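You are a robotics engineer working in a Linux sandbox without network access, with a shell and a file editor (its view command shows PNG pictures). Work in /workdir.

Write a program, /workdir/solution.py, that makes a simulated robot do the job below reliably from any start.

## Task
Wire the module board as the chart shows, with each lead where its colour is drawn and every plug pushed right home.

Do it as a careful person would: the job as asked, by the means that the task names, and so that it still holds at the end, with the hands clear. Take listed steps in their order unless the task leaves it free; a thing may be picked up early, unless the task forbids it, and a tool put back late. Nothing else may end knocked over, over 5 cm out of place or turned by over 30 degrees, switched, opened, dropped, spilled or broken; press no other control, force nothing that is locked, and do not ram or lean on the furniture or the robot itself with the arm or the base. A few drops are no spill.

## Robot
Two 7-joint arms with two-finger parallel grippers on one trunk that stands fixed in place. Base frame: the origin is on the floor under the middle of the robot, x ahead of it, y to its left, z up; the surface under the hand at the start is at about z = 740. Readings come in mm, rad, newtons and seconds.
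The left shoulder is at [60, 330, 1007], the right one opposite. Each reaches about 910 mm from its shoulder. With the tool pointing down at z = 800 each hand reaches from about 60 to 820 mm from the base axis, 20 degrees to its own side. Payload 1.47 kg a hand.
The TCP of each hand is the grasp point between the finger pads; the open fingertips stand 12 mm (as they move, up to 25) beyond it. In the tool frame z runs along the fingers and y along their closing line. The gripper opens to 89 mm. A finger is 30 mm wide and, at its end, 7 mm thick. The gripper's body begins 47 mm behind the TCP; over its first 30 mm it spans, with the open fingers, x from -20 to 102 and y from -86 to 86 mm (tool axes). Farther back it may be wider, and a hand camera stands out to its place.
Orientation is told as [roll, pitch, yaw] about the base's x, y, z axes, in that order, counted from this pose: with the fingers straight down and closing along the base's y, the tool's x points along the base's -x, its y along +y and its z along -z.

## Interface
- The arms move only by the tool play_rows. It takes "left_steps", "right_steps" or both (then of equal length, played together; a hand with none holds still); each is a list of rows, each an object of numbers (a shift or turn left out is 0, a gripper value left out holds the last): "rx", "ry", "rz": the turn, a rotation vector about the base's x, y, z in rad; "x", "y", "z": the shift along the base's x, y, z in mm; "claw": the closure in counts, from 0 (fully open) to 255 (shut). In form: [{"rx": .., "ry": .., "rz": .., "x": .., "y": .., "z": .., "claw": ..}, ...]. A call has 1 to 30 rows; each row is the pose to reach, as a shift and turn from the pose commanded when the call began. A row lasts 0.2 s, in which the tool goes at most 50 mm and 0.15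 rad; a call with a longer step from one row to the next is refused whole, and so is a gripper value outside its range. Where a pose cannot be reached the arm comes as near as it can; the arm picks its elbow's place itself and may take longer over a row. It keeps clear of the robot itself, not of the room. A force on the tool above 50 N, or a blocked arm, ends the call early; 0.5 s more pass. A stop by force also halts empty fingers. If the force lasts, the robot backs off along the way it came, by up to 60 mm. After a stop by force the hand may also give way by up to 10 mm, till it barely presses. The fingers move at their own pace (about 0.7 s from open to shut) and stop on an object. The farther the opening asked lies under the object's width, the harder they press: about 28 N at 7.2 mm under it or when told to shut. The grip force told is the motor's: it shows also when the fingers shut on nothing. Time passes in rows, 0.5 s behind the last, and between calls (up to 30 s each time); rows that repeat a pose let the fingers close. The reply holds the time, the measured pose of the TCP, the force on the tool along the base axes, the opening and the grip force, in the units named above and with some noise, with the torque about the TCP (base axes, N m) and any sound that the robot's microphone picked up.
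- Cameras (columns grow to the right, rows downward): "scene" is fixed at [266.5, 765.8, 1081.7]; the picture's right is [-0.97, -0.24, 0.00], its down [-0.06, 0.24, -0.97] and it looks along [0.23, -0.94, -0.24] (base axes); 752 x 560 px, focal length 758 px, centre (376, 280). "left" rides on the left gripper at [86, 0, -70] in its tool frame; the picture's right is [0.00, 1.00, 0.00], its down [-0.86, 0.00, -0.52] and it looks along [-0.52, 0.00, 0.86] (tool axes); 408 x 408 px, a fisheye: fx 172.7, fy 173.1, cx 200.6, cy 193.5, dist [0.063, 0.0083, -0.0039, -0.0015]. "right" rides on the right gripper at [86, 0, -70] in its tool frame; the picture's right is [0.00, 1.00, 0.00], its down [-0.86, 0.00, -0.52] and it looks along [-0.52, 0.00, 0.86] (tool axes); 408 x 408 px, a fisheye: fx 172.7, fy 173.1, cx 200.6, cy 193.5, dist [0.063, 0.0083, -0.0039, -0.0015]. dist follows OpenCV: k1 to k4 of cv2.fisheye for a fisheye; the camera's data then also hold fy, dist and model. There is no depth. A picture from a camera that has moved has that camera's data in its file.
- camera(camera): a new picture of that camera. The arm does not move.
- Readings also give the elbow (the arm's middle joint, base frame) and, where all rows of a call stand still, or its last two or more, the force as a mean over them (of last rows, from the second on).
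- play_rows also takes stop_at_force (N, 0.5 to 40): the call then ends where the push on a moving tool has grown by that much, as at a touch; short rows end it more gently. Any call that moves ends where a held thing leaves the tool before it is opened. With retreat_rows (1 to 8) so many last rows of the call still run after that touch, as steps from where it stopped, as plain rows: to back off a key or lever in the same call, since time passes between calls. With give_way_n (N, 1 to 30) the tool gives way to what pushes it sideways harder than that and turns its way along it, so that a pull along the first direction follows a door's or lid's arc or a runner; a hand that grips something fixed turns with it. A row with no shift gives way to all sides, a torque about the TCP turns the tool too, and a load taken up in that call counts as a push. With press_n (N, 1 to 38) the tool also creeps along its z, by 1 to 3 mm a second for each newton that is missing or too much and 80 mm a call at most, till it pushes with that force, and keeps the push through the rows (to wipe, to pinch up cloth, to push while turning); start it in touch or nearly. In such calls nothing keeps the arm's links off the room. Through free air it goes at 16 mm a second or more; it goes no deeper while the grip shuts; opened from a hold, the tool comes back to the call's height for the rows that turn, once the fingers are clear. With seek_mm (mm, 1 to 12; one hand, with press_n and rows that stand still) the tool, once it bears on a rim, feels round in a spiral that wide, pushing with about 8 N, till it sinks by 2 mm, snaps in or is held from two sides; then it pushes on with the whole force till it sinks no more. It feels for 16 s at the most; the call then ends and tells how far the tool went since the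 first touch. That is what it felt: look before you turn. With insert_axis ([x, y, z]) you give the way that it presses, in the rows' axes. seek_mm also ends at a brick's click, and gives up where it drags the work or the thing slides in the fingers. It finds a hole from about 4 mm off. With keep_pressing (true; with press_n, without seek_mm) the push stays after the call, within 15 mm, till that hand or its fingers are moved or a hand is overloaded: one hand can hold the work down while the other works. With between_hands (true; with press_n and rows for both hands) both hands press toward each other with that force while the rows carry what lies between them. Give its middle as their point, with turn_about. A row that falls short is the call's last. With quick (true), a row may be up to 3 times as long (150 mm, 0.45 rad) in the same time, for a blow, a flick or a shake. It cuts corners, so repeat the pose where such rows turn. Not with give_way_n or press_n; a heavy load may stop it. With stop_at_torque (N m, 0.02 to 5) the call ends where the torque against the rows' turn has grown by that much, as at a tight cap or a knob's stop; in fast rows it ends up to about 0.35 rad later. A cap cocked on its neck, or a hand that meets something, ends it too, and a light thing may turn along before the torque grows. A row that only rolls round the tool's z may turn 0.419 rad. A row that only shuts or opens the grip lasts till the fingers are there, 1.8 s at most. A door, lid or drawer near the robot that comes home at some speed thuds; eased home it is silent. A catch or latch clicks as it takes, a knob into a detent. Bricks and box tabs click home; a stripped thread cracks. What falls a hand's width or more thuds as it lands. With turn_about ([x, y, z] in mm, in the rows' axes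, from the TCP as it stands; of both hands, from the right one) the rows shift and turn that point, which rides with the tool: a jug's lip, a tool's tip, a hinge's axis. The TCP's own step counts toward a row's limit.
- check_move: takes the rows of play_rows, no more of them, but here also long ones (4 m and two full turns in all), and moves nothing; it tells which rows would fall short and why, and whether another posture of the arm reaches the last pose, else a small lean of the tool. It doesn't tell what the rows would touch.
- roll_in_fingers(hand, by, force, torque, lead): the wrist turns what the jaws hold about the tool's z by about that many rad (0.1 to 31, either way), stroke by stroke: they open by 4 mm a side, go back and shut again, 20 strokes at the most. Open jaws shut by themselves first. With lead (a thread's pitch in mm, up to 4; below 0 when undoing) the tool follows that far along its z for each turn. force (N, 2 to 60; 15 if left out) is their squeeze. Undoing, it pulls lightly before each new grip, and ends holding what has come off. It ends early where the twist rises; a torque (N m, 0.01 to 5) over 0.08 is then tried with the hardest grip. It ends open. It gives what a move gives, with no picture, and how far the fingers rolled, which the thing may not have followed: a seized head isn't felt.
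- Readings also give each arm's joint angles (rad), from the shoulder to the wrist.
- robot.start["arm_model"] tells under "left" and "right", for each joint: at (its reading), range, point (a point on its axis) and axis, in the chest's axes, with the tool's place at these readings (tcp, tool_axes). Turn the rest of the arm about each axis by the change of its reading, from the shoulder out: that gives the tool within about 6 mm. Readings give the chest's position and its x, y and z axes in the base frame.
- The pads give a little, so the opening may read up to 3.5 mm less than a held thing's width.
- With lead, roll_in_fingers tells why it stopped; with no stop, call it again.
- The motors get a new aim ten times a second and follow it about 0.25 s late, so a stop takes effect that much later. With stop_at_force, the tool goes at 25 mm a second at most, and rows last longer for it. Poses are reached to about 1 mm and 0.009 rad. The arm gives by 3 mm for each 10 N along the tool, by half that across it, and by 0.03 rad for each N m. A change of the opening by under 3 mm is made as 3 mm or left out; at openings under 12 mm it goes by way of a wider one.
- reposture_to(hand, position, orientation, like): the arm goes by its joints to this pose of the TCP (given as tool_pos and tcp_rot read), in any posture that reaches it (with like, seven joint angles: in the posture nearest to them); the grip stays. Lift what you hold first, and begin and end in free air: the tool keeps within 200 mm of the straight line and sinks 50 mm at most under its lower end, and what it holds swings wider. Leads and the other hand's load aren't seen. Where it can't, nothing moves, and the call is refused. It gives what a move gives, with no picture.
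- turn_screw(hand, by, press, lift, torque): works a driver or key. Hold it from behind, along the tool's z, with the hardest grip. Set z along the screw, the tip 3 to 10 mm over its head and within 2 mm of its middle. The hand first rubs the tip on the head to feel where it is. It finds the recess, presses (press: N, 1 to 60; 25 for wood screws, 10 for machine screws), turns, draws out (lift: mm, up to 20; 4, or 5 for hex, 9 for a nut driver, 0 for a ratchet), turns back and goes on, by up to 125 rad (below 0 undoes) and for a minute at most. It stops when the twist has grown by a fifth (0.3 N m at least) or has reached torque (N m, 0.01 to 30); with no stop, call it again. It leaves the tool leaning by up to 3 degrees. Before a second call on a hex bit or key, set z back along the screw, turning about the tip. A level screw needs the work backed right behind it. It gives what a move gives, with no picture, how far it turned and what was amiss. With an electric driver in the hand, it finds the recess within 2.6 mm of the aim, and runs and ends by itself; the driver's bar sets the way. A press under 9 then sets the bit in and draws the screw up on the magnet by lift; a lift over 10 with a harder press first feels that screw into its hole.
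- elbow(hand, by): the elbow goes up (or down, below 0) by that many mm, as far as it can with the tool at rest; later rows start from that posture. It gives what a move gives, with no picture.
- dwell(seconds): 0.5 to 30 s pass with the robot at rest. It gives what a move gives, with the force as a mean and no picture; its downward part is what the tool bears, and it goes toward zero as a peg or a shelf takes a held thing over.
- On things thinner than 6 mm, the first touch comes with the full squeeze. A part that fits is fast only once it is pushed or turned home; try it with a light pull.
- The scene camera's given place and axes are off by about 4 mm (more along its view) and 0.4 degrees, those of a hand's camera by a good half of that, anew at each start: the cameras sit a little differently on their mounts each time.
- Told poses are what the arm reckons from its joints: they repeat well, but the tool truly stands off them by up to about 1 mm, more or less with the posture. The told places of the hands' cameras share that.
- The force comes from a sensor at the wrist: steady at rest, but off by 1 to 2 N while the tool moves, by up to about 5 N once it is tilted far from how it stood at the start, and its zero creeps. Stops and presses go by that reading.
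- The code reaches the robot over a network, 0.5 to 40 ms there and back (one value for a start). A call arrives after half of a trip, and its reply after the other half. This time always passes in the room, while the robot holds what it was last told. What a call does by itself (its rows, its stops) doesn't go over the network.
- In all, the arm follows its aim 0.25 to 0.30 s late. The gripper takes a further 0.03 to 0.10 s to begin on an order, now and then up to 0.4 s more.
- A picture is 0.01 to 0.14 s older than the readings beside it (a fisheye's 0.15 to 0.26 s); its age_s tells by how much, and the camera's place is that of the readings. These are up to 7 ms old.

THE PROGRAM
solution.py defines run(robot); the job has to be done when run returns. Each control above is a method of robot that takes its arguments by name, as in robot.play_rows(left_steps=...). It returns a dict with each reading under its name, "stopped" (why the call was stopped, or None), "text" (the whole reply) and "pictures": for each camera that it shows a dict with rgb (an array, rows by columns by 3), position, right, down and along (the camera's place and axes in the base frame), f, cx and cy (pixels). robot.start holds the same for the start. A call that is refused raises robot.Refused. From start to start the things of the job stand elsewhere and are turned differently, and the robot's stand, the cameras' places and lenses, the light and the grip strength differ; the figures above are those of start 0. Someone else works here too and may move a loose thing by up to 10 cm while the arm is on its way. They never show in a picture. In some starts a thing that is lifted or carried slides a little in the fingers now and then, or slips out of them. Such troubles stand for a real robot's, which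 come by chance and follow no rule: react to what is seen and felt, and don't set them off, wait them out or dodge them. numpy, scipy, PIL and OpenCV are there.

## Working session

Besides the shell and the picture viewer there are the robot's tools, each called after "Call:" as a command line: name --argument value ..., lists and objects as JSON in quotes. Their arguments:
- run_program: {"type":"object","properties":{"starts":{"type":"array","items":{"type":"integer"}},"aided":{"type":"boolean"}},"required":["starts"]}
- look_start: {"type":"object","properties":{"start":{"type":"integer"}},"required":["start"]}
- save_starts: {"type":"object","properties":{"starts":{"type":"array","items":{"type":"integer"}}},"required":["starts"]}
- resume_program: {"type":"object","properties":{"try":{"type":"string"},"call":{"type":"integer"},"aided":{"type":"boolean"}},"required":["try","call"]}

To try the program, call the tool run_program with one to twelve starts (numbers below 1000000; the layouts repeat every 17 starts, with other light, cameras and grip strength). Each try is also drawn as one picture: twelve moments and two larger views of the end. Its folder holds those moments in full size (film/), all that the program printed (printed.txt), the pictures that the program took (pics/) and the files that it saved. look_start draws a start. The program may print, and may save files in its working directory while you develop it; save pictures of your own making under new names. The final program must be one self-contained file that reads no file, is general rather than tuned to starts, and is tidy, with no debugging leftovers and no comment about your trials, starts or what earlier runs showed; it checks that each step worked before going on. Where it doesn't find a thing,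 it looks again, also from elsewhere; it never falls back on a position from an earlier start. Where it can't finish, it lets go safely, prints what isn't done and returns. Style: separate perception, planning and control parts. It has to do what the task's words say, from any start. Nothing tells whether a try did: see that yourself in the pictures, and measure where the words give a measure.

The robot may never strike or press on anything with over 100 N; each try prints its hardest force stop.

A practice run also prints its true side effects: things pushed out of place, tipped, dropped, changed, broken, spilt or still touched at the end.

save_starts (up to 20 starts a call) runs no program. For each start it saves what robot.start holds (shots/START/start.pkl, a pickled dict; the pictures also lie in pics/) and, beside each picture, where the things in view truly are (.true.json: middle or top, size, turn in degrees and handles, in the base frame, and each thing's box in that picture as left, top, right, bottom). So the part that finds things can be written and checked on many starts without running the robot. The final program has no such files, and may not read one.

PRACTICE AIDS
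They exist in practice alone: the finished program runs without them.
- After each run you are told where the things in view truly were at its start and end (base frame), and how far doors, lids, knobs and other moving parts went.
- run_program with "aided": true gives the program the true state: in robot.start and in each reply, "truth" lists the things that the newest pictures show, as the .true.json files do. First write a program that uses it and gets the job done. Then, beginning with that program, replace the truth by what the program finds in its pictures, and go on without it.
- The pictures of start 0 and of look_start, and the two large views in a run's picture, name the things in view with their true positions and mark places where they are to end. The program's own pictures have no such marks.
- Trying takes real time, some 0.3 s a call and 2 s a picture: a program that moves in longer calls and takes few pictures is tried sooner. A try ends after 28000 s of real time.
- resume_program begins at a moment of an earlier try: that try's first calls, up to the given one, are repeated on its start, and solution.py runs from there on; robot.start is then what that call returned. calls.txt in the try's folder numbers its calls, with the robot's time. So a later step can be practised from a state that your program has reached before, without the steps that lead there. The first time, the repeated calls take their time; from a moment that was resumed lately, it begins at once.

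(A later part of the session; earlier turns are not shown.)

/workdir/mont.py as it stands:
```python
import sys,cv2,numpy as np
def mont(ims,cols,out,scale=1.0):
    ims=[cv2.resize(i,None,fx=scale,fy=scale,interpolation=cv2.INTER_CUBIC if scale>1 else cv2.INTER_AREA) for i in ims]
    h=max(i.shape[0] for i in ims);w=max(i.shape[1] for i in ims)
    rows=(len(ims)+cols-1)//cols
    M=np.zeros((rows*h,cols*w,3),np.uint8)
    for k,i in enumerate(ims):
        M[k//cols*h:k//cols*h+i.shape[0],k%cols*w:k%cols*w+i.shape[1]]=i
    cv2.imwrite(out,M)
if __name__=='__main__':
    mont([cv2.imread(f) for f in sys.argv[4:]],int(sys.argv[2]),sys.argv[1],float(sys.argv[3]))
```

View /workdir/v/a.png

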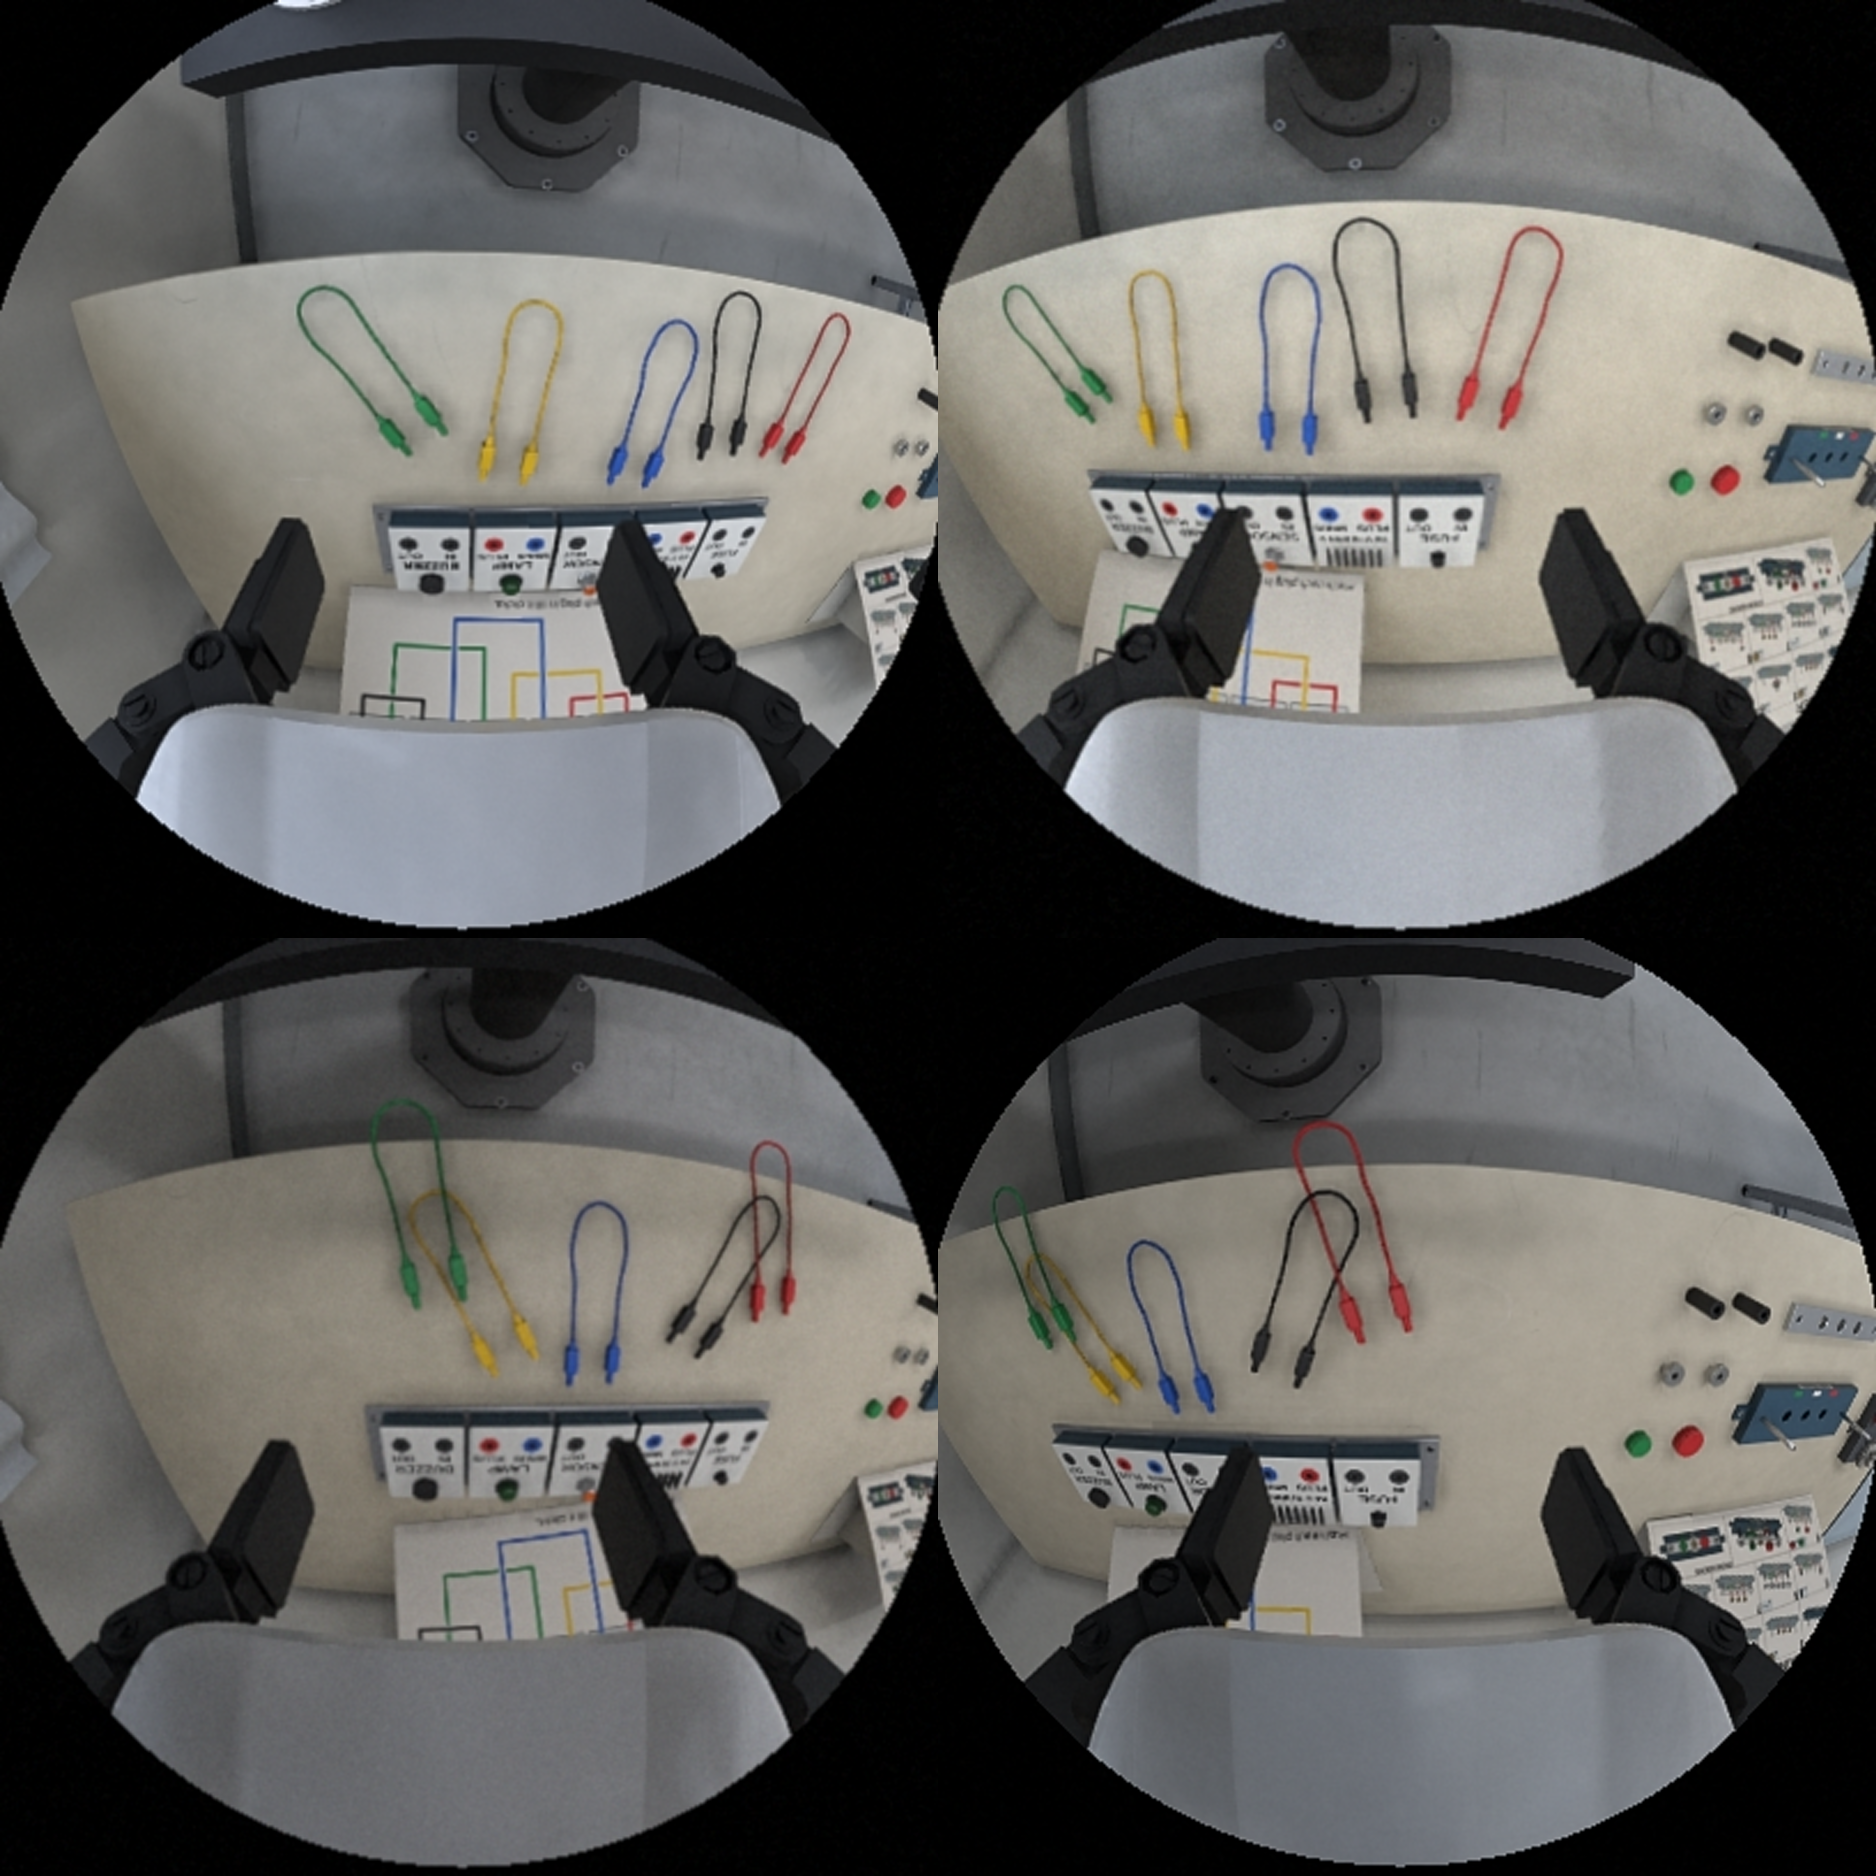

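```bash
cd /workdir; cat > lib0.py <<'E'
import numpy as np, cv2, pickle, time
from scipy.spatial.transform import Rotation as Rot
R0=np.diag([-1.,1,-1])
def rv(v): return Rot.from_rotvec(v).as_matrix()
def Rz(a): return rv([0,0,a])
def Ry(a): return rv([0,a,0])
def Rx(a): return rv([a,0,0])
rad=np.radians
def pose(r,h): return np.array(r[h+'_tool_pos']), Rot.from_euler('xyz',r[h+'_tcp_rot']).as_matrix()@R0
def ori(heading,lean,camtop=False):
    R=Rz(rad(heading))@Ry(-rad(lean))@R0
    return R@Rz(np.pi) if camtop else R
def rpy(R): return [float(a) for a in Rot.from_matrix(R@R0).as_euler('xyz')]
class Arm:
    def __init__(s,start,h):
        m=start['arm_model'][h]; s.h=h
        C=np.array(start['chest axes']).T; c=np.array(start['chest position'])
        s.at=np.array(m['at']); s.rng=np.array(m['range'])
        s.pt=np.array(m['point'])@C.T+c; s.ax=np.array(m['axis'])@C.T; s.ax/=np.linalg.norm(s.ax,axis=1)[:,None]
        s.tcp=C@np.array(m['tcp'])+c; s.R=Rot.from_matrix(C@np.array(m['tool_axes']).T).as_matrix()
        s.K=[np.array([[0,-a[2],a[1]],[a[2],0,-a[0]],[-a[1],a[0],0]]) for a in s.ax]
        s.K2=[k@k for k in s.K]
    def fk(s,q):
        R=np.eye(3);t=np.zeros(3);P=np.empty((7,3));A=np.empty((7,3));d=q-s.at
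        for i in range(7):
            P[i]=R@s.pt[i]+t;A[i]=R@s.ax[i]
            R=R@(np.eye(3)+np.sin(d[i])*s.K[i]+(1-np.cos(d[i]))*s.K2[i]); t=P[i]-R@s.pt[i]
        return R@s.tcp+t,R@s.R,P,A
    def ik(s,p,R,q,it=60,margin=0.08):
        q=np.array(q,float)
        for _ in range(it):
            p0,Rc,P,A=s.fk(q)
            e=np.r_[p-p0,200*cv2.Rodrigues(R@Rc.T)[0].ravel()]
            n=np.linalg.norm(e)
            if n<0.3: return q,n
            J=np.vstack([np.cross(A,p0-P).T,200*A.T])
            dq=J.T@np.linalg.solve(J@J.T+100*np.eye(6),e*min(1,100/n))
            q=np.clip(q+dq,s.rng[:,0]+margin,s.rng[:,1]-margin)
        return q,n
class Bot:
    def __init__(s,robot):
        s.r=robot; s.last=robot.start; s.n=0
    def pose(s,h): return pose(s.last,h)
    def play(s,h,rows,**k):
        s.last=s.r.play_rows(**{h+'_steps':rows},**k); r=s.last
        extra=[l for l in r['text'].split('\n') if not l.startswith(('left_','right_','chest','time'))]
        print(f"t={r['time']:.1f}",h,r[h+'_tool_pos'],r[h+'_tcp_rot'],'F',r[h+'_wrist_force'],'gap',r[h+'_finger_gap'],r[h+'_finger_force'],'q',r[h+'_joint angles'],r['stopped'],extra,list(r.get('pictures',{})))
        return r
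    def path(s,h,poses,claw=None,step=30,ang=0.13,**k):
        pts=[];p0,Ra=s.pose(h)
        for p,R in poses:
            p=np.array(p,float);w=Rot.from_matrix(R@Ra.T).as_rotvec()
            n=int(max(1,np.ceil(np.linalg.norm(p-p0)/step),np.ceil(np.linalg.norm(w)/ang)))
            pts+=[(p0+(p-p0)*i/n,rv(w*i/n)@Ra) for i in range(1,n+1)];p0,Ra=p,R
        while pts:
            p0,Ra=s.pose(h);rows=[]
            for p,R in pts[:30]:
                w=Rot.from_matrix(R@Ra.T).as_rotvec();d=p-p0
                row=dict(zip(('x','y','z','rx','ry','rz'),map(float,np.r_[d,w])))
                if claw is not None: row['claw']=claw
                rows.append(row)
            pts=pts[30:];r=s.play(h,rows,**k)
            if r['stopped']: break
        return r
    def go(s,h,p,R,**k): return s.path(h,[(p,R)],**k)
    def claw(s,h,c): return s.play(h,[{'claw':c}]*2)
    def pic(s,c,tag=''):
        r=s.r.camera(camera=c); s.last=r; p=r['pictures'][c]; s.n+=1
        pickle.dump(r,open(f'p{s.n:03d}_{c}_{tag}.pkl','wb'))
        return p
    def truth(s,r=None,name='plug'):
        r=r or s.last
        return r.get('truth')
E
cat > e1.py <<'E'
def run(robot):
    b=Bot(robot)
    print(robot.start.keys()); print(robot.start.get('truth'))
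    b.go('left',[451,300,1030],R0)
    b.go('right',[600,-140,900],R0); b.pic('right','board')
    b.go('right',[650,-140,840],R0); b.pic('right','board')
    b.go('right',[590,-160,800],R0); b.pic('right','plug')
    b.go('right',[480,-100,920],ori(0,45)); b.pic('right','chart')
    b.go('right',[480,-100,920],R0)
    for c in (0,128,160,190,215,255):
        b.claw('right',c); 
        if c in (0,160,215): b.pic('scene'); b.pic('right')
    print(b.last['text'])
E
cat lib0.py e1.py > solution.py
```

```text
(no output)
```

Call:
run_program --starts '[0]' --aided true

```text
start 0: the program crashed; ended at 4 s after 3 calls; force stops 0; side effects: none; picture: runs/002_start0/film.png
truly, at the start (base frame, mm): red lead middle [431.0, 213.0, 743.0]; red plug middle [535.0, 213.0, 747.0], turned -103.0 degrees; red plug middle [524.0, 168.0, 747.0], turned -103.0 degrees; yellow lead middle [456.0, -147.0, 743.0]; yellow plug middle [559.0, -138.0, 747.0], turned -98.0 degrees; yellow plug middle [553.0, -184.0, 747.0], turned -98.0 degrees; green lead middle [430.0, -316.0, 743.0]; green plug middle [500.0, -241.0, 747.0], turned -56.0 degrees; green plug middle [526.0, -279.0, 747.0], turned -56.0 degrees; black lead middle [425.0, 76.0, 743.0]; black plug middle [521.0, 112.0, 747.0], turned -83.0 degrees; black plug middle [527.0, 66.0, 747.0], turned -83.0 degrees; blue lead middle [463.0, -2.0, 743.0]; blue plug middle [565.0, 8.0, 747.0], turned -97.0 degrees; blue plug middle [559.0, -37.0, 747.0], turned -97.0 degrees
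truly, at the end (base frame, mm): red lead middle [431.0, 213.0, 743.0]; red plug middle [535.0, 213.0, 747.0], turned -103.0 degrees; red plug middle [524.0, 168.0, 747.0], turned -103.0 degrees; yellow lead middle [456.0, -147.0, 743.0]; yellow plug middle [559.0, -138.0, 747.0], turned -98.0 degrees; yellow plug middle [553.0, -184.0, 747.0], turned -98.0 degrees; green lead middle [430.0, -316.0, 743.0]; green plug middle [500.0, -241.0, 747.0], turned -56.0 degrees; green plug middle [526.0, -279.0, 747.0], turned -56.0 degrees; black lead middle [425.0, 76.0, 743.0]; black plug middle [521.0, 112.0, 747.0], turned -83.0 degrees; black plug middle [527.0, 66.0, 747.0], turned -83.0 degrees; blue lead middle [463.0, -2.0, 743.0]; blue plug middle [565.0, 8.0, 747.0], turned -97.0 degrees; blue plug middle [559.0, -37.0, 747.0], turned -97.0 degrees; wiring chart middle [875.0, -161.0, 873.0], turned -92.0 degrees
0, 'tilt': 90, 'foot_top_z': [740.0, 754.0]}, {'name': 'green plug', 'centre': [526.0, -279.0, 747.0], 'size': [14.0, 14.0, 56.0], 'yaw': -56.0, 'tilt': 90, 'foot_top_z': [740.0, 754.0]}, {'name': 'black lead', 'centre': [425.0, 76.0, 743.0], 'corners': [[501.0, 63.0, 747.0], [495.0, 108.0, 747.0], [369.0, 88.0, 742.0], [369.0, 53.0, 742.0]], 'top_z': 747.0}, {'name': 'black plug', 'centre': [521.0, 112.0, 747.0], 'size': [14.0, 14.0, 56.0], 'yaw': -83.0, 'tilt': 90, 'foot_top_z': [740.0, 754.0]}, {'name': 'black plug', 'centre': [527.0, 66.0, 747.0], 'size': [14.0, 14.0, 56.0], 'yaw': -83.0, 'tilt': 90, 'foot_top_z': [740.0, 754.0]}, {'name': 'blue lead', 'centre': [463.0, -2.0, 743.0], 'corners': [[539.0, 12.0, 747.0], [412.0, 23.0, 742.0], [404.0, -12.0, 742.0], [534.0, -34.0, 747.0]], 'top_z': 747.0}, {'name': 'blue plug', 'centre': [565.0, 8.0, 747.0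], 'size': [14.0, 14.0, 56.0], 'yaw': -97.0, 'tilt': 90, 'foot_top_z': [740.0, 754.0]}, {'name': 'blue plug', 'centre': [559.0, -37.0, 747.0], 'size': [14.0, 14.0, 56.0], 'yaw': -97.0, 'tilt': 90, 'foot_top_z': [740.0, 754.0]}]
t=2.0 left [451.0, 300.3, 1030.0] [-0.001, 0.002, 0.0] F [0.2, -0.3, 0.0] gap 88.8 0.1 q [0.307, -0.298, -0.204, 2.157, -0.059, 1.279, -3.012] None ["left joints allow a turn about the tool's z of: [0.0, -6.283]"] []
t=4.3 right [600.2, -140.0, 899.3] [-0.002, 0.002, 0.002] F [-0.2, -0.1, 0.3] gap 88.8 0.1 q [0.962, 0.522, -0.759, 1.691, 0.396, 1.091, -3.061] None ["right joints allow a turn about the tool's z of: [6.283, 0.0]"] []
Traceback (most recent call last):
  File "solution.py", line 79, in run
    b.go('right',[650,-140,840],R0); b.pic('right','board')
    ~~~~^^^^^^^^^^^^^^^^^^^^^^^^^^^
  File "solution.py", line 65, in go
    def go(s,h,p,R,**k): return s.path(h,[(p,R)],**k)
                                ~~~~~~^^^^^^^^^^^^^^^
  File "solution.py", line 50, in path
    pts=[];p0,Ra=s.pose(h)
                 ~~~~~~^^^
  File "solution.py", line 43, in pose
    def pose(s,h): return pose(s.last,h)
                          ~~~~^^^^^^^^^^
  File "solution.py", line 9, in pose
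    def pose(r,h): return np.array(r[h+'_tool_pos']), Rot.from_euler('xyz',r[h+'_tcp_rot']).as_matrix()@R0
                                   ~^^^^^^^^^^^^^^^
KeyError: 'right_tool_pos'
```

```bash
cd /workdir; sed -i "s/r=s.r.camera(camera=c); s.last=r; p=r\['pictures'\]\[c\]; s.n+=1/r=s.r.camera(camera=c); s.cam=r; p=r['pictures'][c]; s.n+=1/; s/pickle.dump(r,open/pickle.dump((r,s.last),open/" lib0.py; sed -i "s/    print(robot.start.keys()); print(robot.start.get('truth'))//; s/print(b.last\['text'\])/print(b.last['text']); print(b.cam['text'],b.cam.keys())/" e1.py; cat lib0.py e1.py > solution.py; ls runs/*
```

```text
calls.txt
film
film.png
p001_right_board.pkl
pics
printed.txt
solution.py
```

Call:
run_program --starts '[0]' --aided true

```text
start 0: the program ran to its end; ended at 18 s after 22 calls; force stops 0; side effects: none; picture: runs/003_start0/film.png
truly, at the start (base frame, mm): red lead middle [431.0, 213.0, 743.0]; red plug middle [535.0, 213.0, 747.0], turned -103.0 degrees; red plug middle [524.0, 168.0, 747.0], turned -103.0 degrees; yellow lead middle [456.0, -147.0, 743.0]; yellow plug middle [559.0, -138.0, 747.0], turned -98.0 degrees; yellow plug middle [553.0, -184.0, 747.0], turned -98.0 degrees; green lead middle [430.0, -316.0, 743.0]; green plug middle [500.0, -241.0, 747.0], turned -56.0 degrees; green plug middle [526.0, -279.0, 747.0], turned -56.0 degrees; black lead middle [425.0, 76.0, 743.0]; black plug middle [521.0, 112.0, 747.0], turned -83.0 degrees; black plug middle [527.0, 66.0, 747.0], turned -83.0 degrees; blue lead middle [463.0, -2.0, 743.0]; blue plug middle [565.0, 8.0, 747.0], turned -97.0 degrees; blue plug middle [559.0, -37.0, 747.0], turned -97.0 degrees
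truly, at the end (base frame, mm): red lead middle [431.0, 213.0, 743.0]; red plug middle [535.0, 213.0, 747.0], turned -103.0 degrees; red plug middle [524.0, 168.0, 747.0], turned -103.0 degrees; yellow lead middle [456.0, -147.0, 743.0]; yellow plug middle [559.0, -138.0, 747.0], turned -98.0 degrees; yellow plug middle [553.0, -184.0, 747.0], turned -98.0 degrees; green lead middle [430.0, -316.0, 743.0]; green plug middle [500.0, -241.0, 747.0], turned -56.0 degrees; green plug middle [526.0, -279.0, 747.0], turned -56.0 degrees; black lead middle [425.0, 76.0, 743.0]; black plug middle [521.0, 112.0, 747.0], turned -83.0 degrees; black plug middle [527.0, 66.0, 747.0], turned -83.0 degrees; blue lead middle [463.0, -2.0, 743.0]; blue plug middle [565.0, 8.0, 747.0], turned -97.0 degrees; blue plug middle [559.0, -37.0, 747.0], turned -97.0 degrees; spacer pillar middle [447.0, 475.0, 762.0], turned -90.0 degrees
9, -1.745]"] []
t=10.9 right [481.0, -99.8, 920.1] [-0.002, -0.007, 0.004] F [0.0, -0.2, 0.2] gap 88.8 0.0 q [1.676, 0.223, -1.23, 2.082, 0.244, 0.993, -2.826] None ["right joints allow a turn about the tool's z of: [6.283, -0.175]"] []
t=11.8 right [480.8, -100.3, 919.8] [-0.002, -0.007, 0.002] F [0.1, -0.3, 0.2] gap 88.8 0.1 q [1.676, 0.222, -1.23, 2.084, 0.243, 0.991, -2.824] None ["right joints allow a turn about the tool's z of: [6.283, -0.175]"] []
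t=13.2 right [480.7, -100.3, 919.9] [-0.002, -0.007, 0.002] F [-0.1, -0.2, -0.3] gap 43.6 0.0 q [1.676, 0.22, -1.229, 2.084, 0.243, 0.991, -2.824] None ["right joints allow a turn about the tool's z of: [6.283, -0.175]"] []
t=14.3 right [480.7, -100.3, 919.9] [-0.002, -0.007, 0.002] F [-0.1, -0.1, -0.2] gap 32.8 0.0 q [1.676, 0.22, -1.229, 2.084, 0.243, 0.991, -2.824] None ["right joints allow a turn about the tool's z of: [6.283, -0.175]"] []
t=15.5 right [480.7, -100.3, 919.9] [-0.002, -0.007, 0.002] F [0.0, -0.2, -0.2] gap 22.8 0.1 q [1.676, 0.22, -1.229, 2.084, 0.243, 0.991, -2.824] None ["right joints allow a turn about the tool's z of: [6.283, -0.175]"] []
t=16.6 right [480.7, -100.3, 919.9] [-0.002, -0.007, 0.002] F [0.0, -0.2, -0.2] gap 13.6 0.2 q [1.676, 0.22, -1.229, 2.084, 0.243, 0.991, -2.824] None ["right joints allow a turn about the tool's z of: [6.283, -0.175]"] []
t=17.8 right [480.7, -100.3, 919.9] [-0.002, -0.007, 0.002] F [-0.1, -0.2, -0.1] gap 0.0 22.5 q [1.676, 0.22, -1.229, 2.084, 0.243, 0.991, -2.824] None ["right joints allow a turn about the tool's z of: [6.283, -0.175]"] []
time: 17.8
left_tool_pos: [451.0, 300.2, 1029.9]
left_tcp_rot: [0.0, 0.002, 0.0]
left_wrist_force: [0.1, 0.0, 0.0]
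left_mean force: [0.01, -0.03, 0.05]
left_wrist_torque: [0.0, 0.01, -0.01]
left_finger_gap: 88.8
left_finger_force: 0.0
left_joint angles: [0.309, -0.297, -0.204, 2.157, -0.061, 1.279, -3.011]
left_elbow: [28.0, 351.0, 1301.8]
right_tool_pos: [480.7, -100.3, 919.9]
right_tcp_rot: [-0.002, -0.007, 0.002]
right_wrist_force: [-0.1, -0.2, -0.1]
right_mean force: [-0.06, -0.16, -0.18]
right_wrist_torque: [0.03, -0.02, 0.0]
right_finger_gap: 0.0
right_finger_force: 22.5
right_joint angles: [1.676, 0.22, -1.229, 2.084, 0.243, 0.991, -2.824]
right_elbow: [101.0, -244.0, 1289.1]
right joints allow a turn about the tool's z of: [6.283, -0.175]
chest position: [0.1, 0.2, 1007.1]
chest axes: [[1.0, 0.0, 0.0], [0.0, 1.0, 0.0], [0.0, 0.0, 1.0]]
taken dict_keys(['stopped', 'text', 'taken', 'truth', 'pictures'])
```

```bash
cd /workdir; ls runs/003_start0 runs/003_start0/pics; head -8 runs/003_start0/printed.txt; python3 mont.py v/a.png 2 2.3 $(ls runs/003_start0/pics/*right.png | sed -n 2,5p)
```

```text
runs/003_start0:
calls.txt
film
film.png
p001_right_board.pkl
p002_right_board.pkl
p003_right_plug.pkl
p004_right_chart.pkl
p005_scene_.pkl
p006_right_.pkl
p007_scene_.pkl
p008_right_.pkl
p009_scene_.pkl
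p010_right_.pkl
pics
printed.txt
solution.py

runs/003_start0/pics:
000_left.json
000_left.png
000_right.json
000_right.png
000_scene.json
000_scene.png
003_right.json
003_right.png
006_right.json
006_right.png
008_right.json
008_right.png
010_right.json
010_right.png
014_scene.json
014_scene.png
015_right.json
015_right.png
018_scene.json
018_scene.png
019_right.json
019_right.png
022_scene.json
022_scene.png
023_right.json
023_right.png
t=2.0 left [451.3, 299.6, 1029.6] [-0.001, 0.002, 0.0] F [0.5, -0.5, -0.1] gap 88.8 0.1 q [0.309, -0.297, -0.204, 2.157, -0.059, 1.278, -3.012] None ["left joints allow a turn about the tool's z of: [0.0, -6.283]"] []
t=4.2 right [600.3, -140.5, 899.6] [-0.003, 0.004, 0.002] F [-0.1, 0.0, 0.2] gap 88.8 0.1 q [0.963, 0.524, -0.761, 1.689, 0.396, 1.093, -3.061] None ["right joints allow a turn about the tool's z of: [6.283, 0.0]"] []
t=5.5 right [650.5, -139.7, 840.0] [0.005, 0.0, 0.002] F [0.0, -0.4, -0.3] gap 88.8 0.1 q [0.712, 0.705, -0.531, 1.511, 0.398, 1.031, -3.063] None ["right joints allow a turn about the tool's z of: [6.283, 0.0]"] []
t=6.6 right [589.4, -158.8, 800.3] [-0.002, -0.003, 0.002] F [0.2, -0.1, -0.2] gap 88.8 0.0 q [0.756, 0.557, -0.492, 1.864, 0.351, 0.805, -3.063] None ["right joints allow a turn about the tool's z of: [6.283, -0.873]"] []
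t=8.7 right [479.6, -100.3, 919.8] [0.003, -0.782, -0.005] F [1.0, 0.1, -0.4] gap 88.8 0.1 q [1.477, -0.223, -0.888, 2.519, -1.536, 0.541, -1.281] None ["right joints allow a turn about the tool's z of: [4.189, -1.745]"] []
t=10.9 right [481.0, -99.8, 920.1] [-0.002, -0.007, 0.004] F [0.0, -0.2, 0.2] gap 88.8 0.0 q [1.676, 0.223, -1.23, 2.082, 0.244, 0.993, -2.826] None ["right joints allow a turn about the tool's z of: [6.283, -0.175]"] []
t=11.8 right [480.8, -100.3, 919.8] [-0.002, -0.007, 0.002] F [0.1, -0.3, 0.2] gap 88.8 0.1 q [1.676, 0.222, -1.23, 2.084, 0.243, 0.991, -2.824] None ["right joints allow a turn about the tool's z of: [6.283, -0.175]"] []
t=13.2 right [480.7, -100.3, 919.9] [-0.002, -0.007, 0.002] F [-0.1, -0.2, -0.3] gap 43.6 0.0 q [1.676, 0.22, -1.229, 2.084, 0.243, 0.991, -2.824] None ["right joints allow a turn about the tool's z of: [6.283, -0.175]"] []
```

View /workdir/v/a.png

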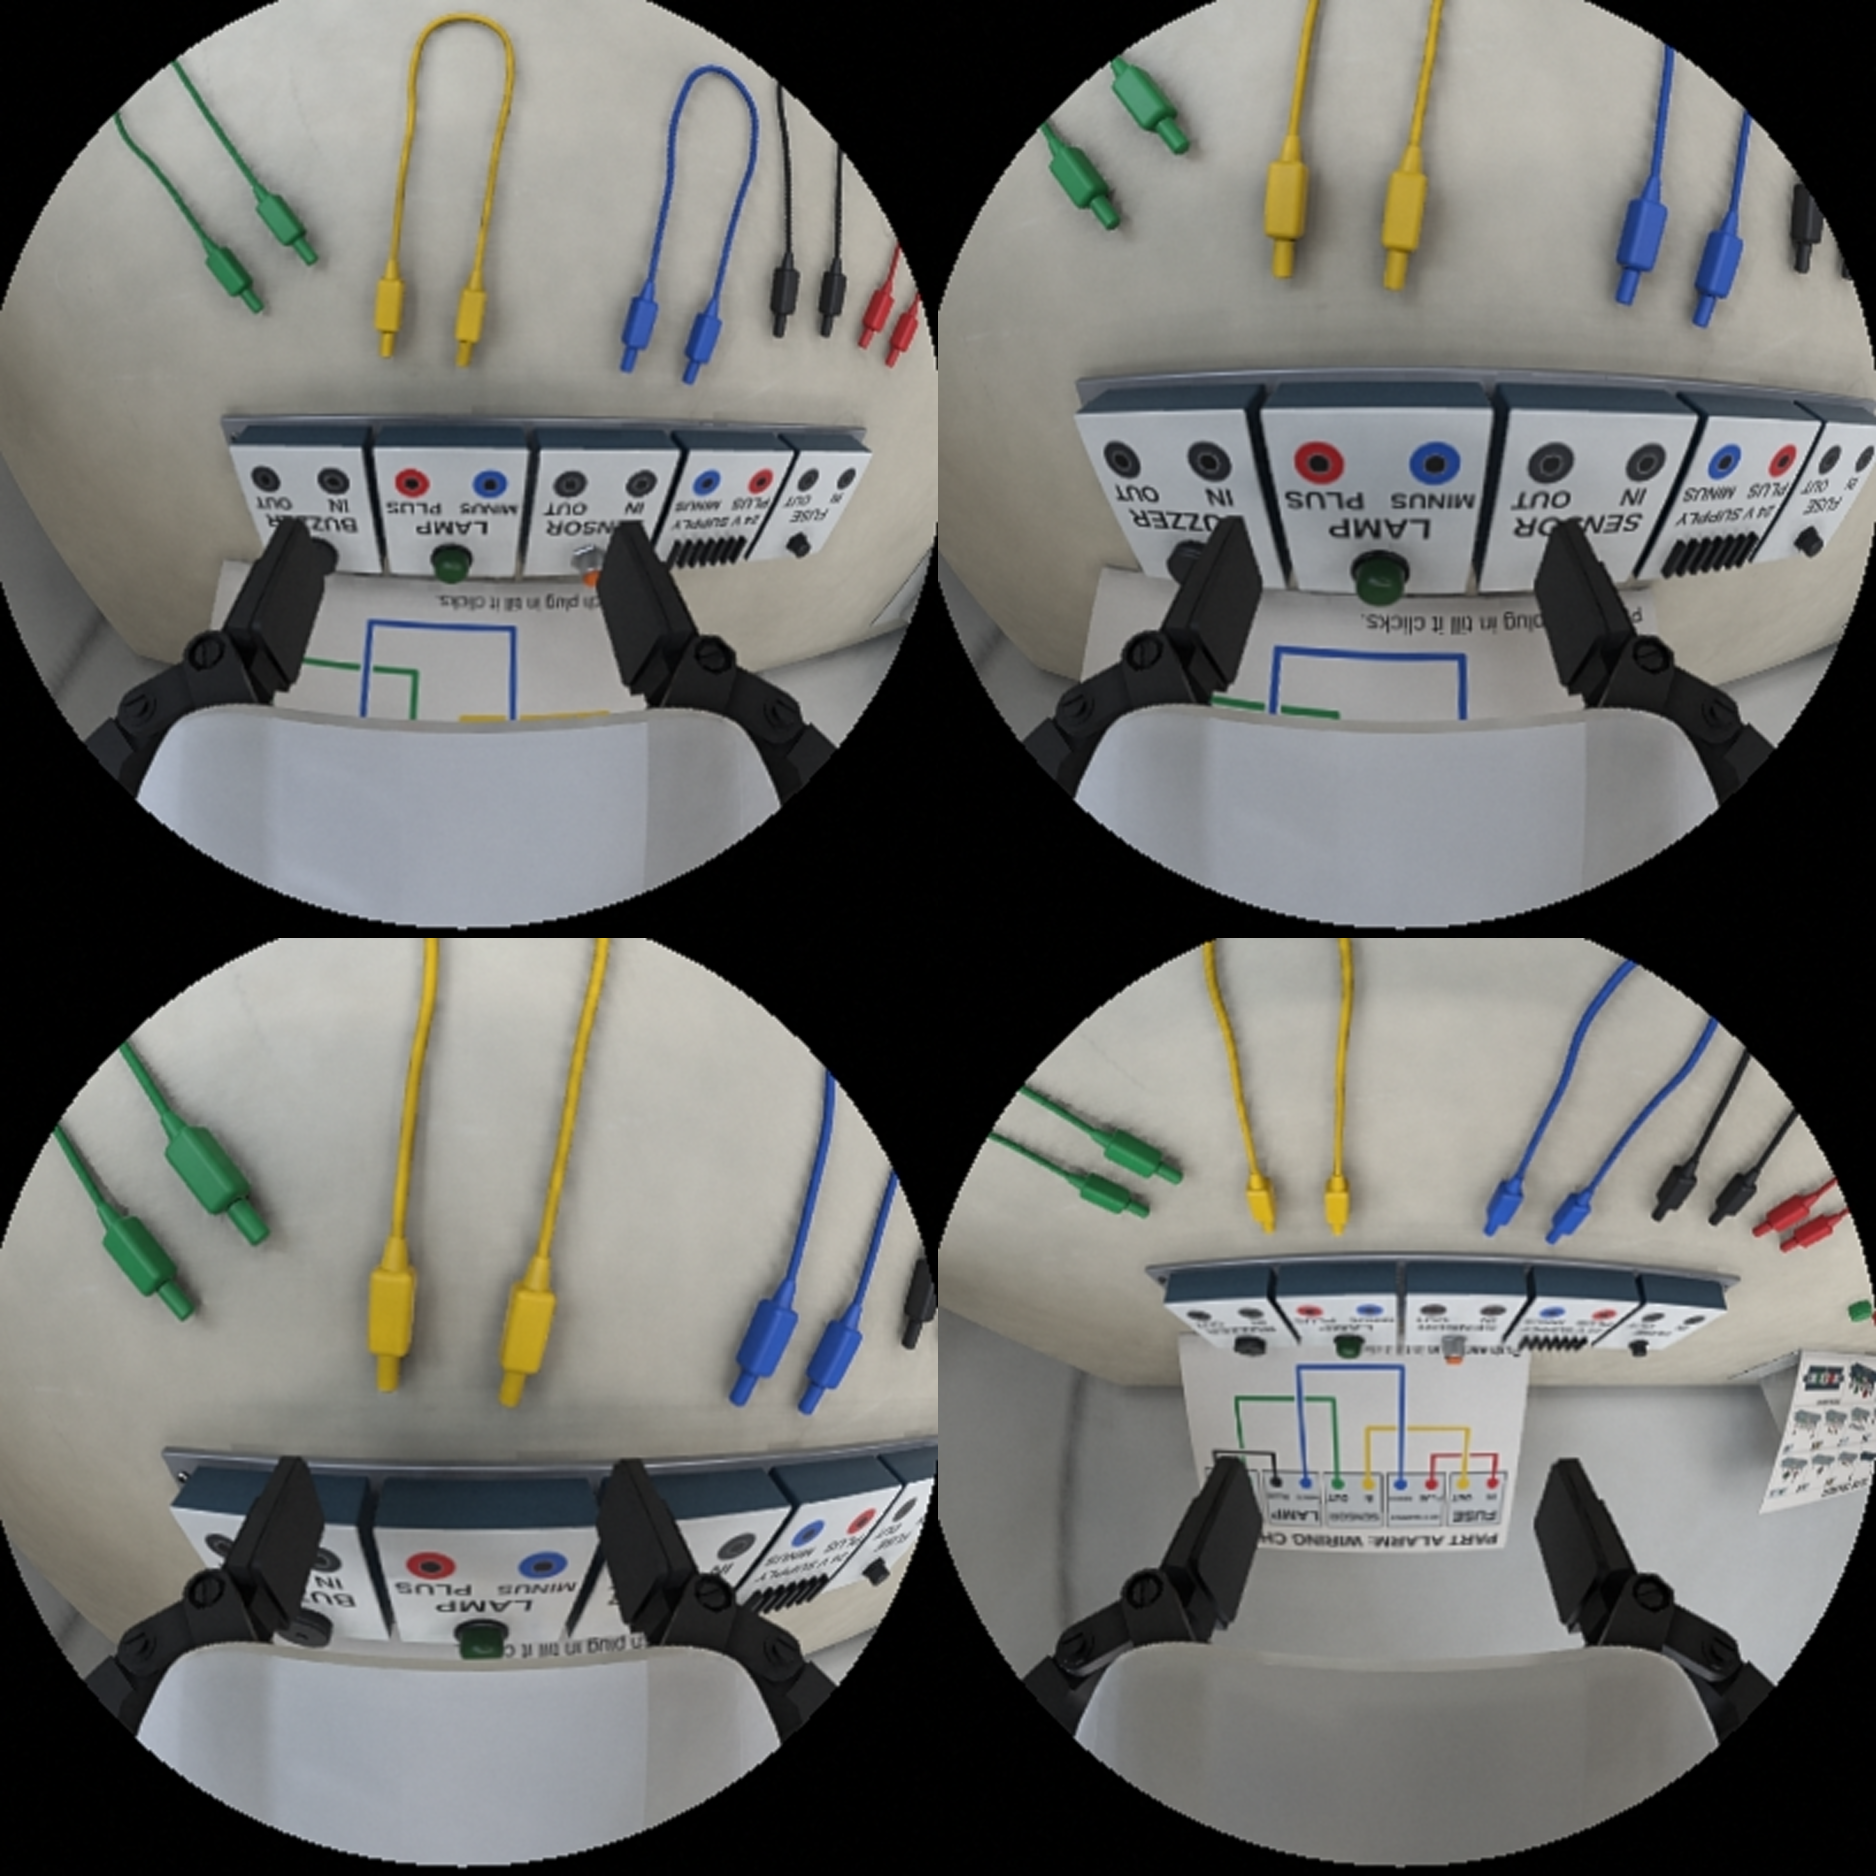

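```bash
cd /workdir; cat > cam0.py <<'E'
import numpy as np, cv2, json, pickle
class Cam:
    def __init__(s,p):
        s.rgb=p.get('rgb'); s.pos=np.array(p['position'],float)
        s.M=np.array([p['right'],p['down'],p['along']],float)
        s.f=np.array([p['f'],p.get('fy',p['f'])]); s.c=np.array([p['cx'],p['cy']])
        s.k=np.array(p['dist']) if p.get('model')=='fisheye' else None
    def proj(s,P):
        q=(np.asarray(P,float)-s.pos)@s.M.T
        if s.k is None: return q[...,:2]/q[...,2:]*s.f+s.c
        r=np.hypot(q[...,0],q[...,1])+1e-9; t=np.arctan2(r,q[...,2]); t2=t*t
        d=t*(1+t2*(s.k[0]+t2*(s.k[1]+t2*(s.k[2]+t2*s.k[3]))))
        return q[...,:2]*(d/r)[...,None]*s.f+s.c
    def ray(s,uv):
        m=(np.asarray(uv,float)-s.c)/s.f
        if s.k is None: v=np.concatenate([m,np.ones_like(m[...,:1])],-1)
        else:
            d=np.linalg.norm(m,axis=-1)+1e-9; t=d.copy()
            for _ in range(12):
                t2=t*t; t=d/(1+t2*(s.k[0]+t2*(s.k[1]+t2*(s.k[2]+t2*s.k[3]))))
            v=np.concatenate([m*(np.sin(t)/d)[...,None],np.cos(t)[...,None]],-1)
        v=v@s.M; return v/np.linalg.norm(v,axis=-1,keepdims=True)
    def onz(s,uv,z):
        v=s.ray(uv); return s.pos+v*((z-s.pos[2])/v[...,2])[...,None]
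    def plane(s,o,a,b,w,h,res):
        u,v=np.meshgrid(np.arange(int(w/res))*res,np.arange(int(h/res))*res)
        uv=s.proj(np.array(o)+u[...,None]*np.array(a)+v[...,None]*np.array(b)).astype(np.float32)
        return cv2.remap(s.rgb,uv[...,0],uv[...,1],cv2.INTER_CUBIC)
def load(f):
    p=json.load(open(f.replace('.png','.json'))); p['rgb']=cv2.imread(f)[...,::-1].copy(); return Cam(p)
def tri(cs,uvs):
    A=np.zeros((3,3));b=np.zeros(3)
    for c,uv in zip(cs,uvs):
        v=c.ray(uv);Q=np.eye(3)-np.outer(v,v);A+=Q;b+=Q@c.pos
    return np.linalg.solve(A,b)
def grid(im,res,step,x0=0,y0=0,sx=1,sy=1):
    im=im.copy();o=im.copy()
    for i in range(0,int(im.shape[1]*res)+1,step):
        cv2.line(o,(int(i/res),0),(int(i/res),im.shape[0]),(0,255,255),1); cv2.putText(im,str(x0+sx*i),(int(i/res)+1,10),0,0.35,(255,0,255),1)
    for i in range(0,int(im.shape[0]*res)+1,step):
        cv2.line(o,(0,int(i/res)),(im.shape[1],int(i/res)),(0,255,255),1); cv2.putText(im,str(y0+sy*i),(0,int(i/res)-1),0,0.35,(255,0,255),1)
    return cv2.addWeighted(im,0.75,o,0.25,0)
E
cat > t.py <<'E'
from cam0 import *
from mont import mont
d='runs/003_start0/pics/'
c=[load(d+f'{n}_right.png') for n in ('003','006','008','010')]
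f=lambda x,y:((x%938+.5)/2.3-.5,(y%938+.5)/2.3-.5)
print(tri(c[:3],[f(411,484),f(1319,463),f(430,1566)]))
print(tri(c[:3],[f(490,484),f(1435,464),f(542,1565)]))
print(tri(c[:3],[f(707,483),f(1724,462),f(808,1533)]))
a=grid(c[0].plane([760,180,770],[0,-1,0],[-1,0,0],500,170,0.28),0.28,20,180,760,-1,-1)
b=grid(c[2].plane([600,-110,747],[0,-1,0],[-1,0,0],100,90,0.125),0.125,10,-110,600,-1,-1)
e=grid(c[1].plane([720,-110,770],[0,-1,0],[-1,0,0],100,90,0.125),0.125,10,-110,720,-1,-1)
M=np.zeros((a.shape[0]+b.shape[0],a.shape[1],3),np.uint8);M[:a.shape[0]]=a;M[a.shape[0]:,:800]=b;M[a.shape[0]:,800:1600]=e
cv2.imwrite('v/a.png',M[...,::-1])
E
python3 t.py
```

```text
[ 659.85283882 -172.76304432  770.6365329 ]
[ 660.01337804 -122.91780987  770.50818024]
[658.53062452  28.90442505 773.38756054]
```

View /workdir/v/a.png

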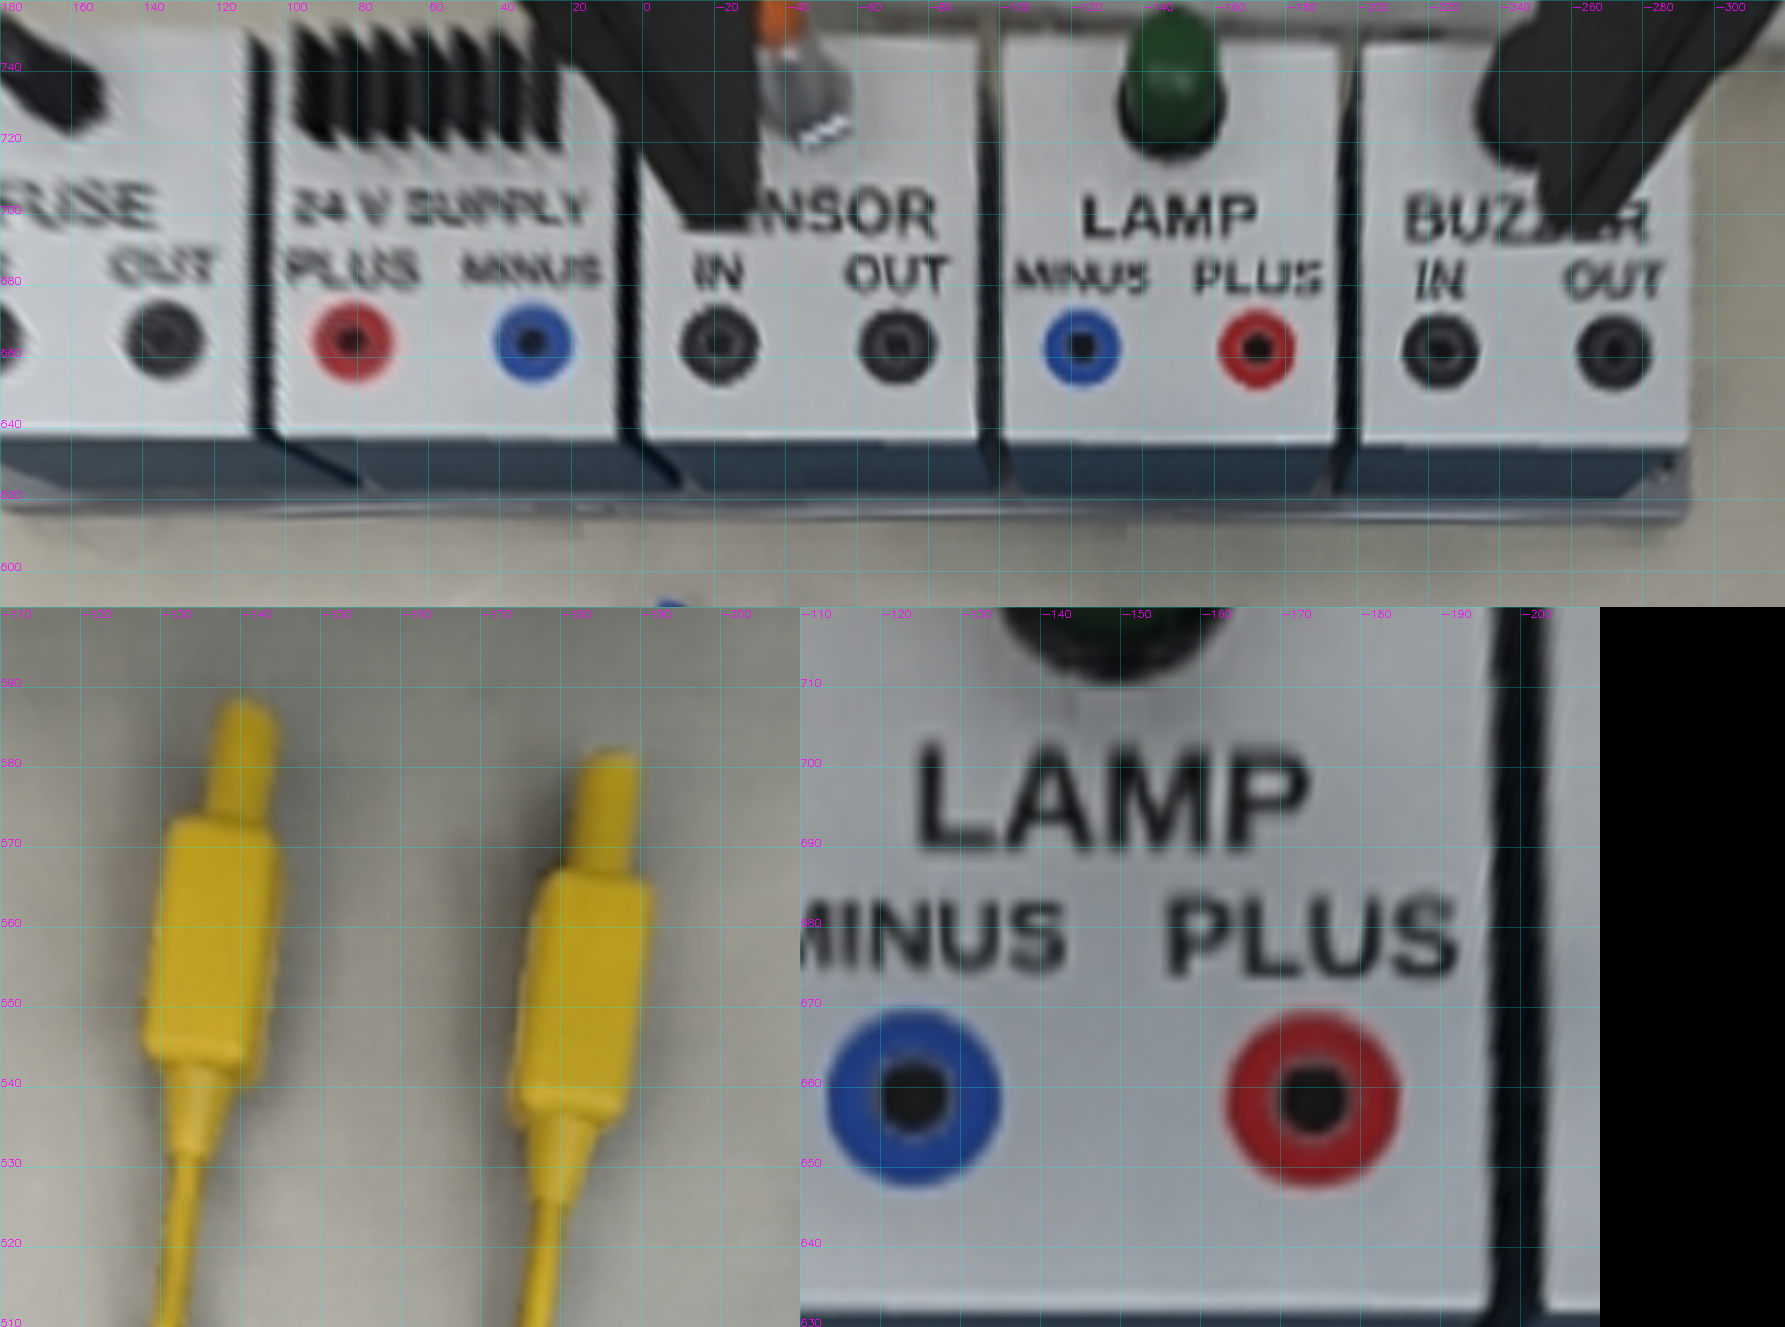

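```bash
cd /workdir; cat > e2.py <<'E'
def run(robot):
    b=Bot(robot)
    def still(h): b.play(h,[{},{}])
    b.go('left',[451,330,1030],R0)
    b.go('right',[400,100,900],R0,claw=215); still('right')
    b.pic('scene')
    # left camera looks along -y at the right hand
    b.go('left',[400,300,1000],ori(-90,50),claw=0); still('left'); b.pic('left')
    b.go('left',[400,230,935],ori(-90,55),claw=0); still('left'); b.pic('left')
    b.claw('right',150); b.pic('left')
    b.go('left',[400,300,1000],ori(-90,50),claw=0)
    b.go('right',[400,50,900],ori(90,0),claw=150); still('right'); b.pic('left'); b.pic('scene')
    b.go('left',[400,220,935],ori(-90,55),claw=0); still('left'); b.pic('left')
    b.claw('right',215); b.pic('left'); b.pic('scene')
E
cat lib0.py e2.py > solution.py
```

```text
(no output)
```

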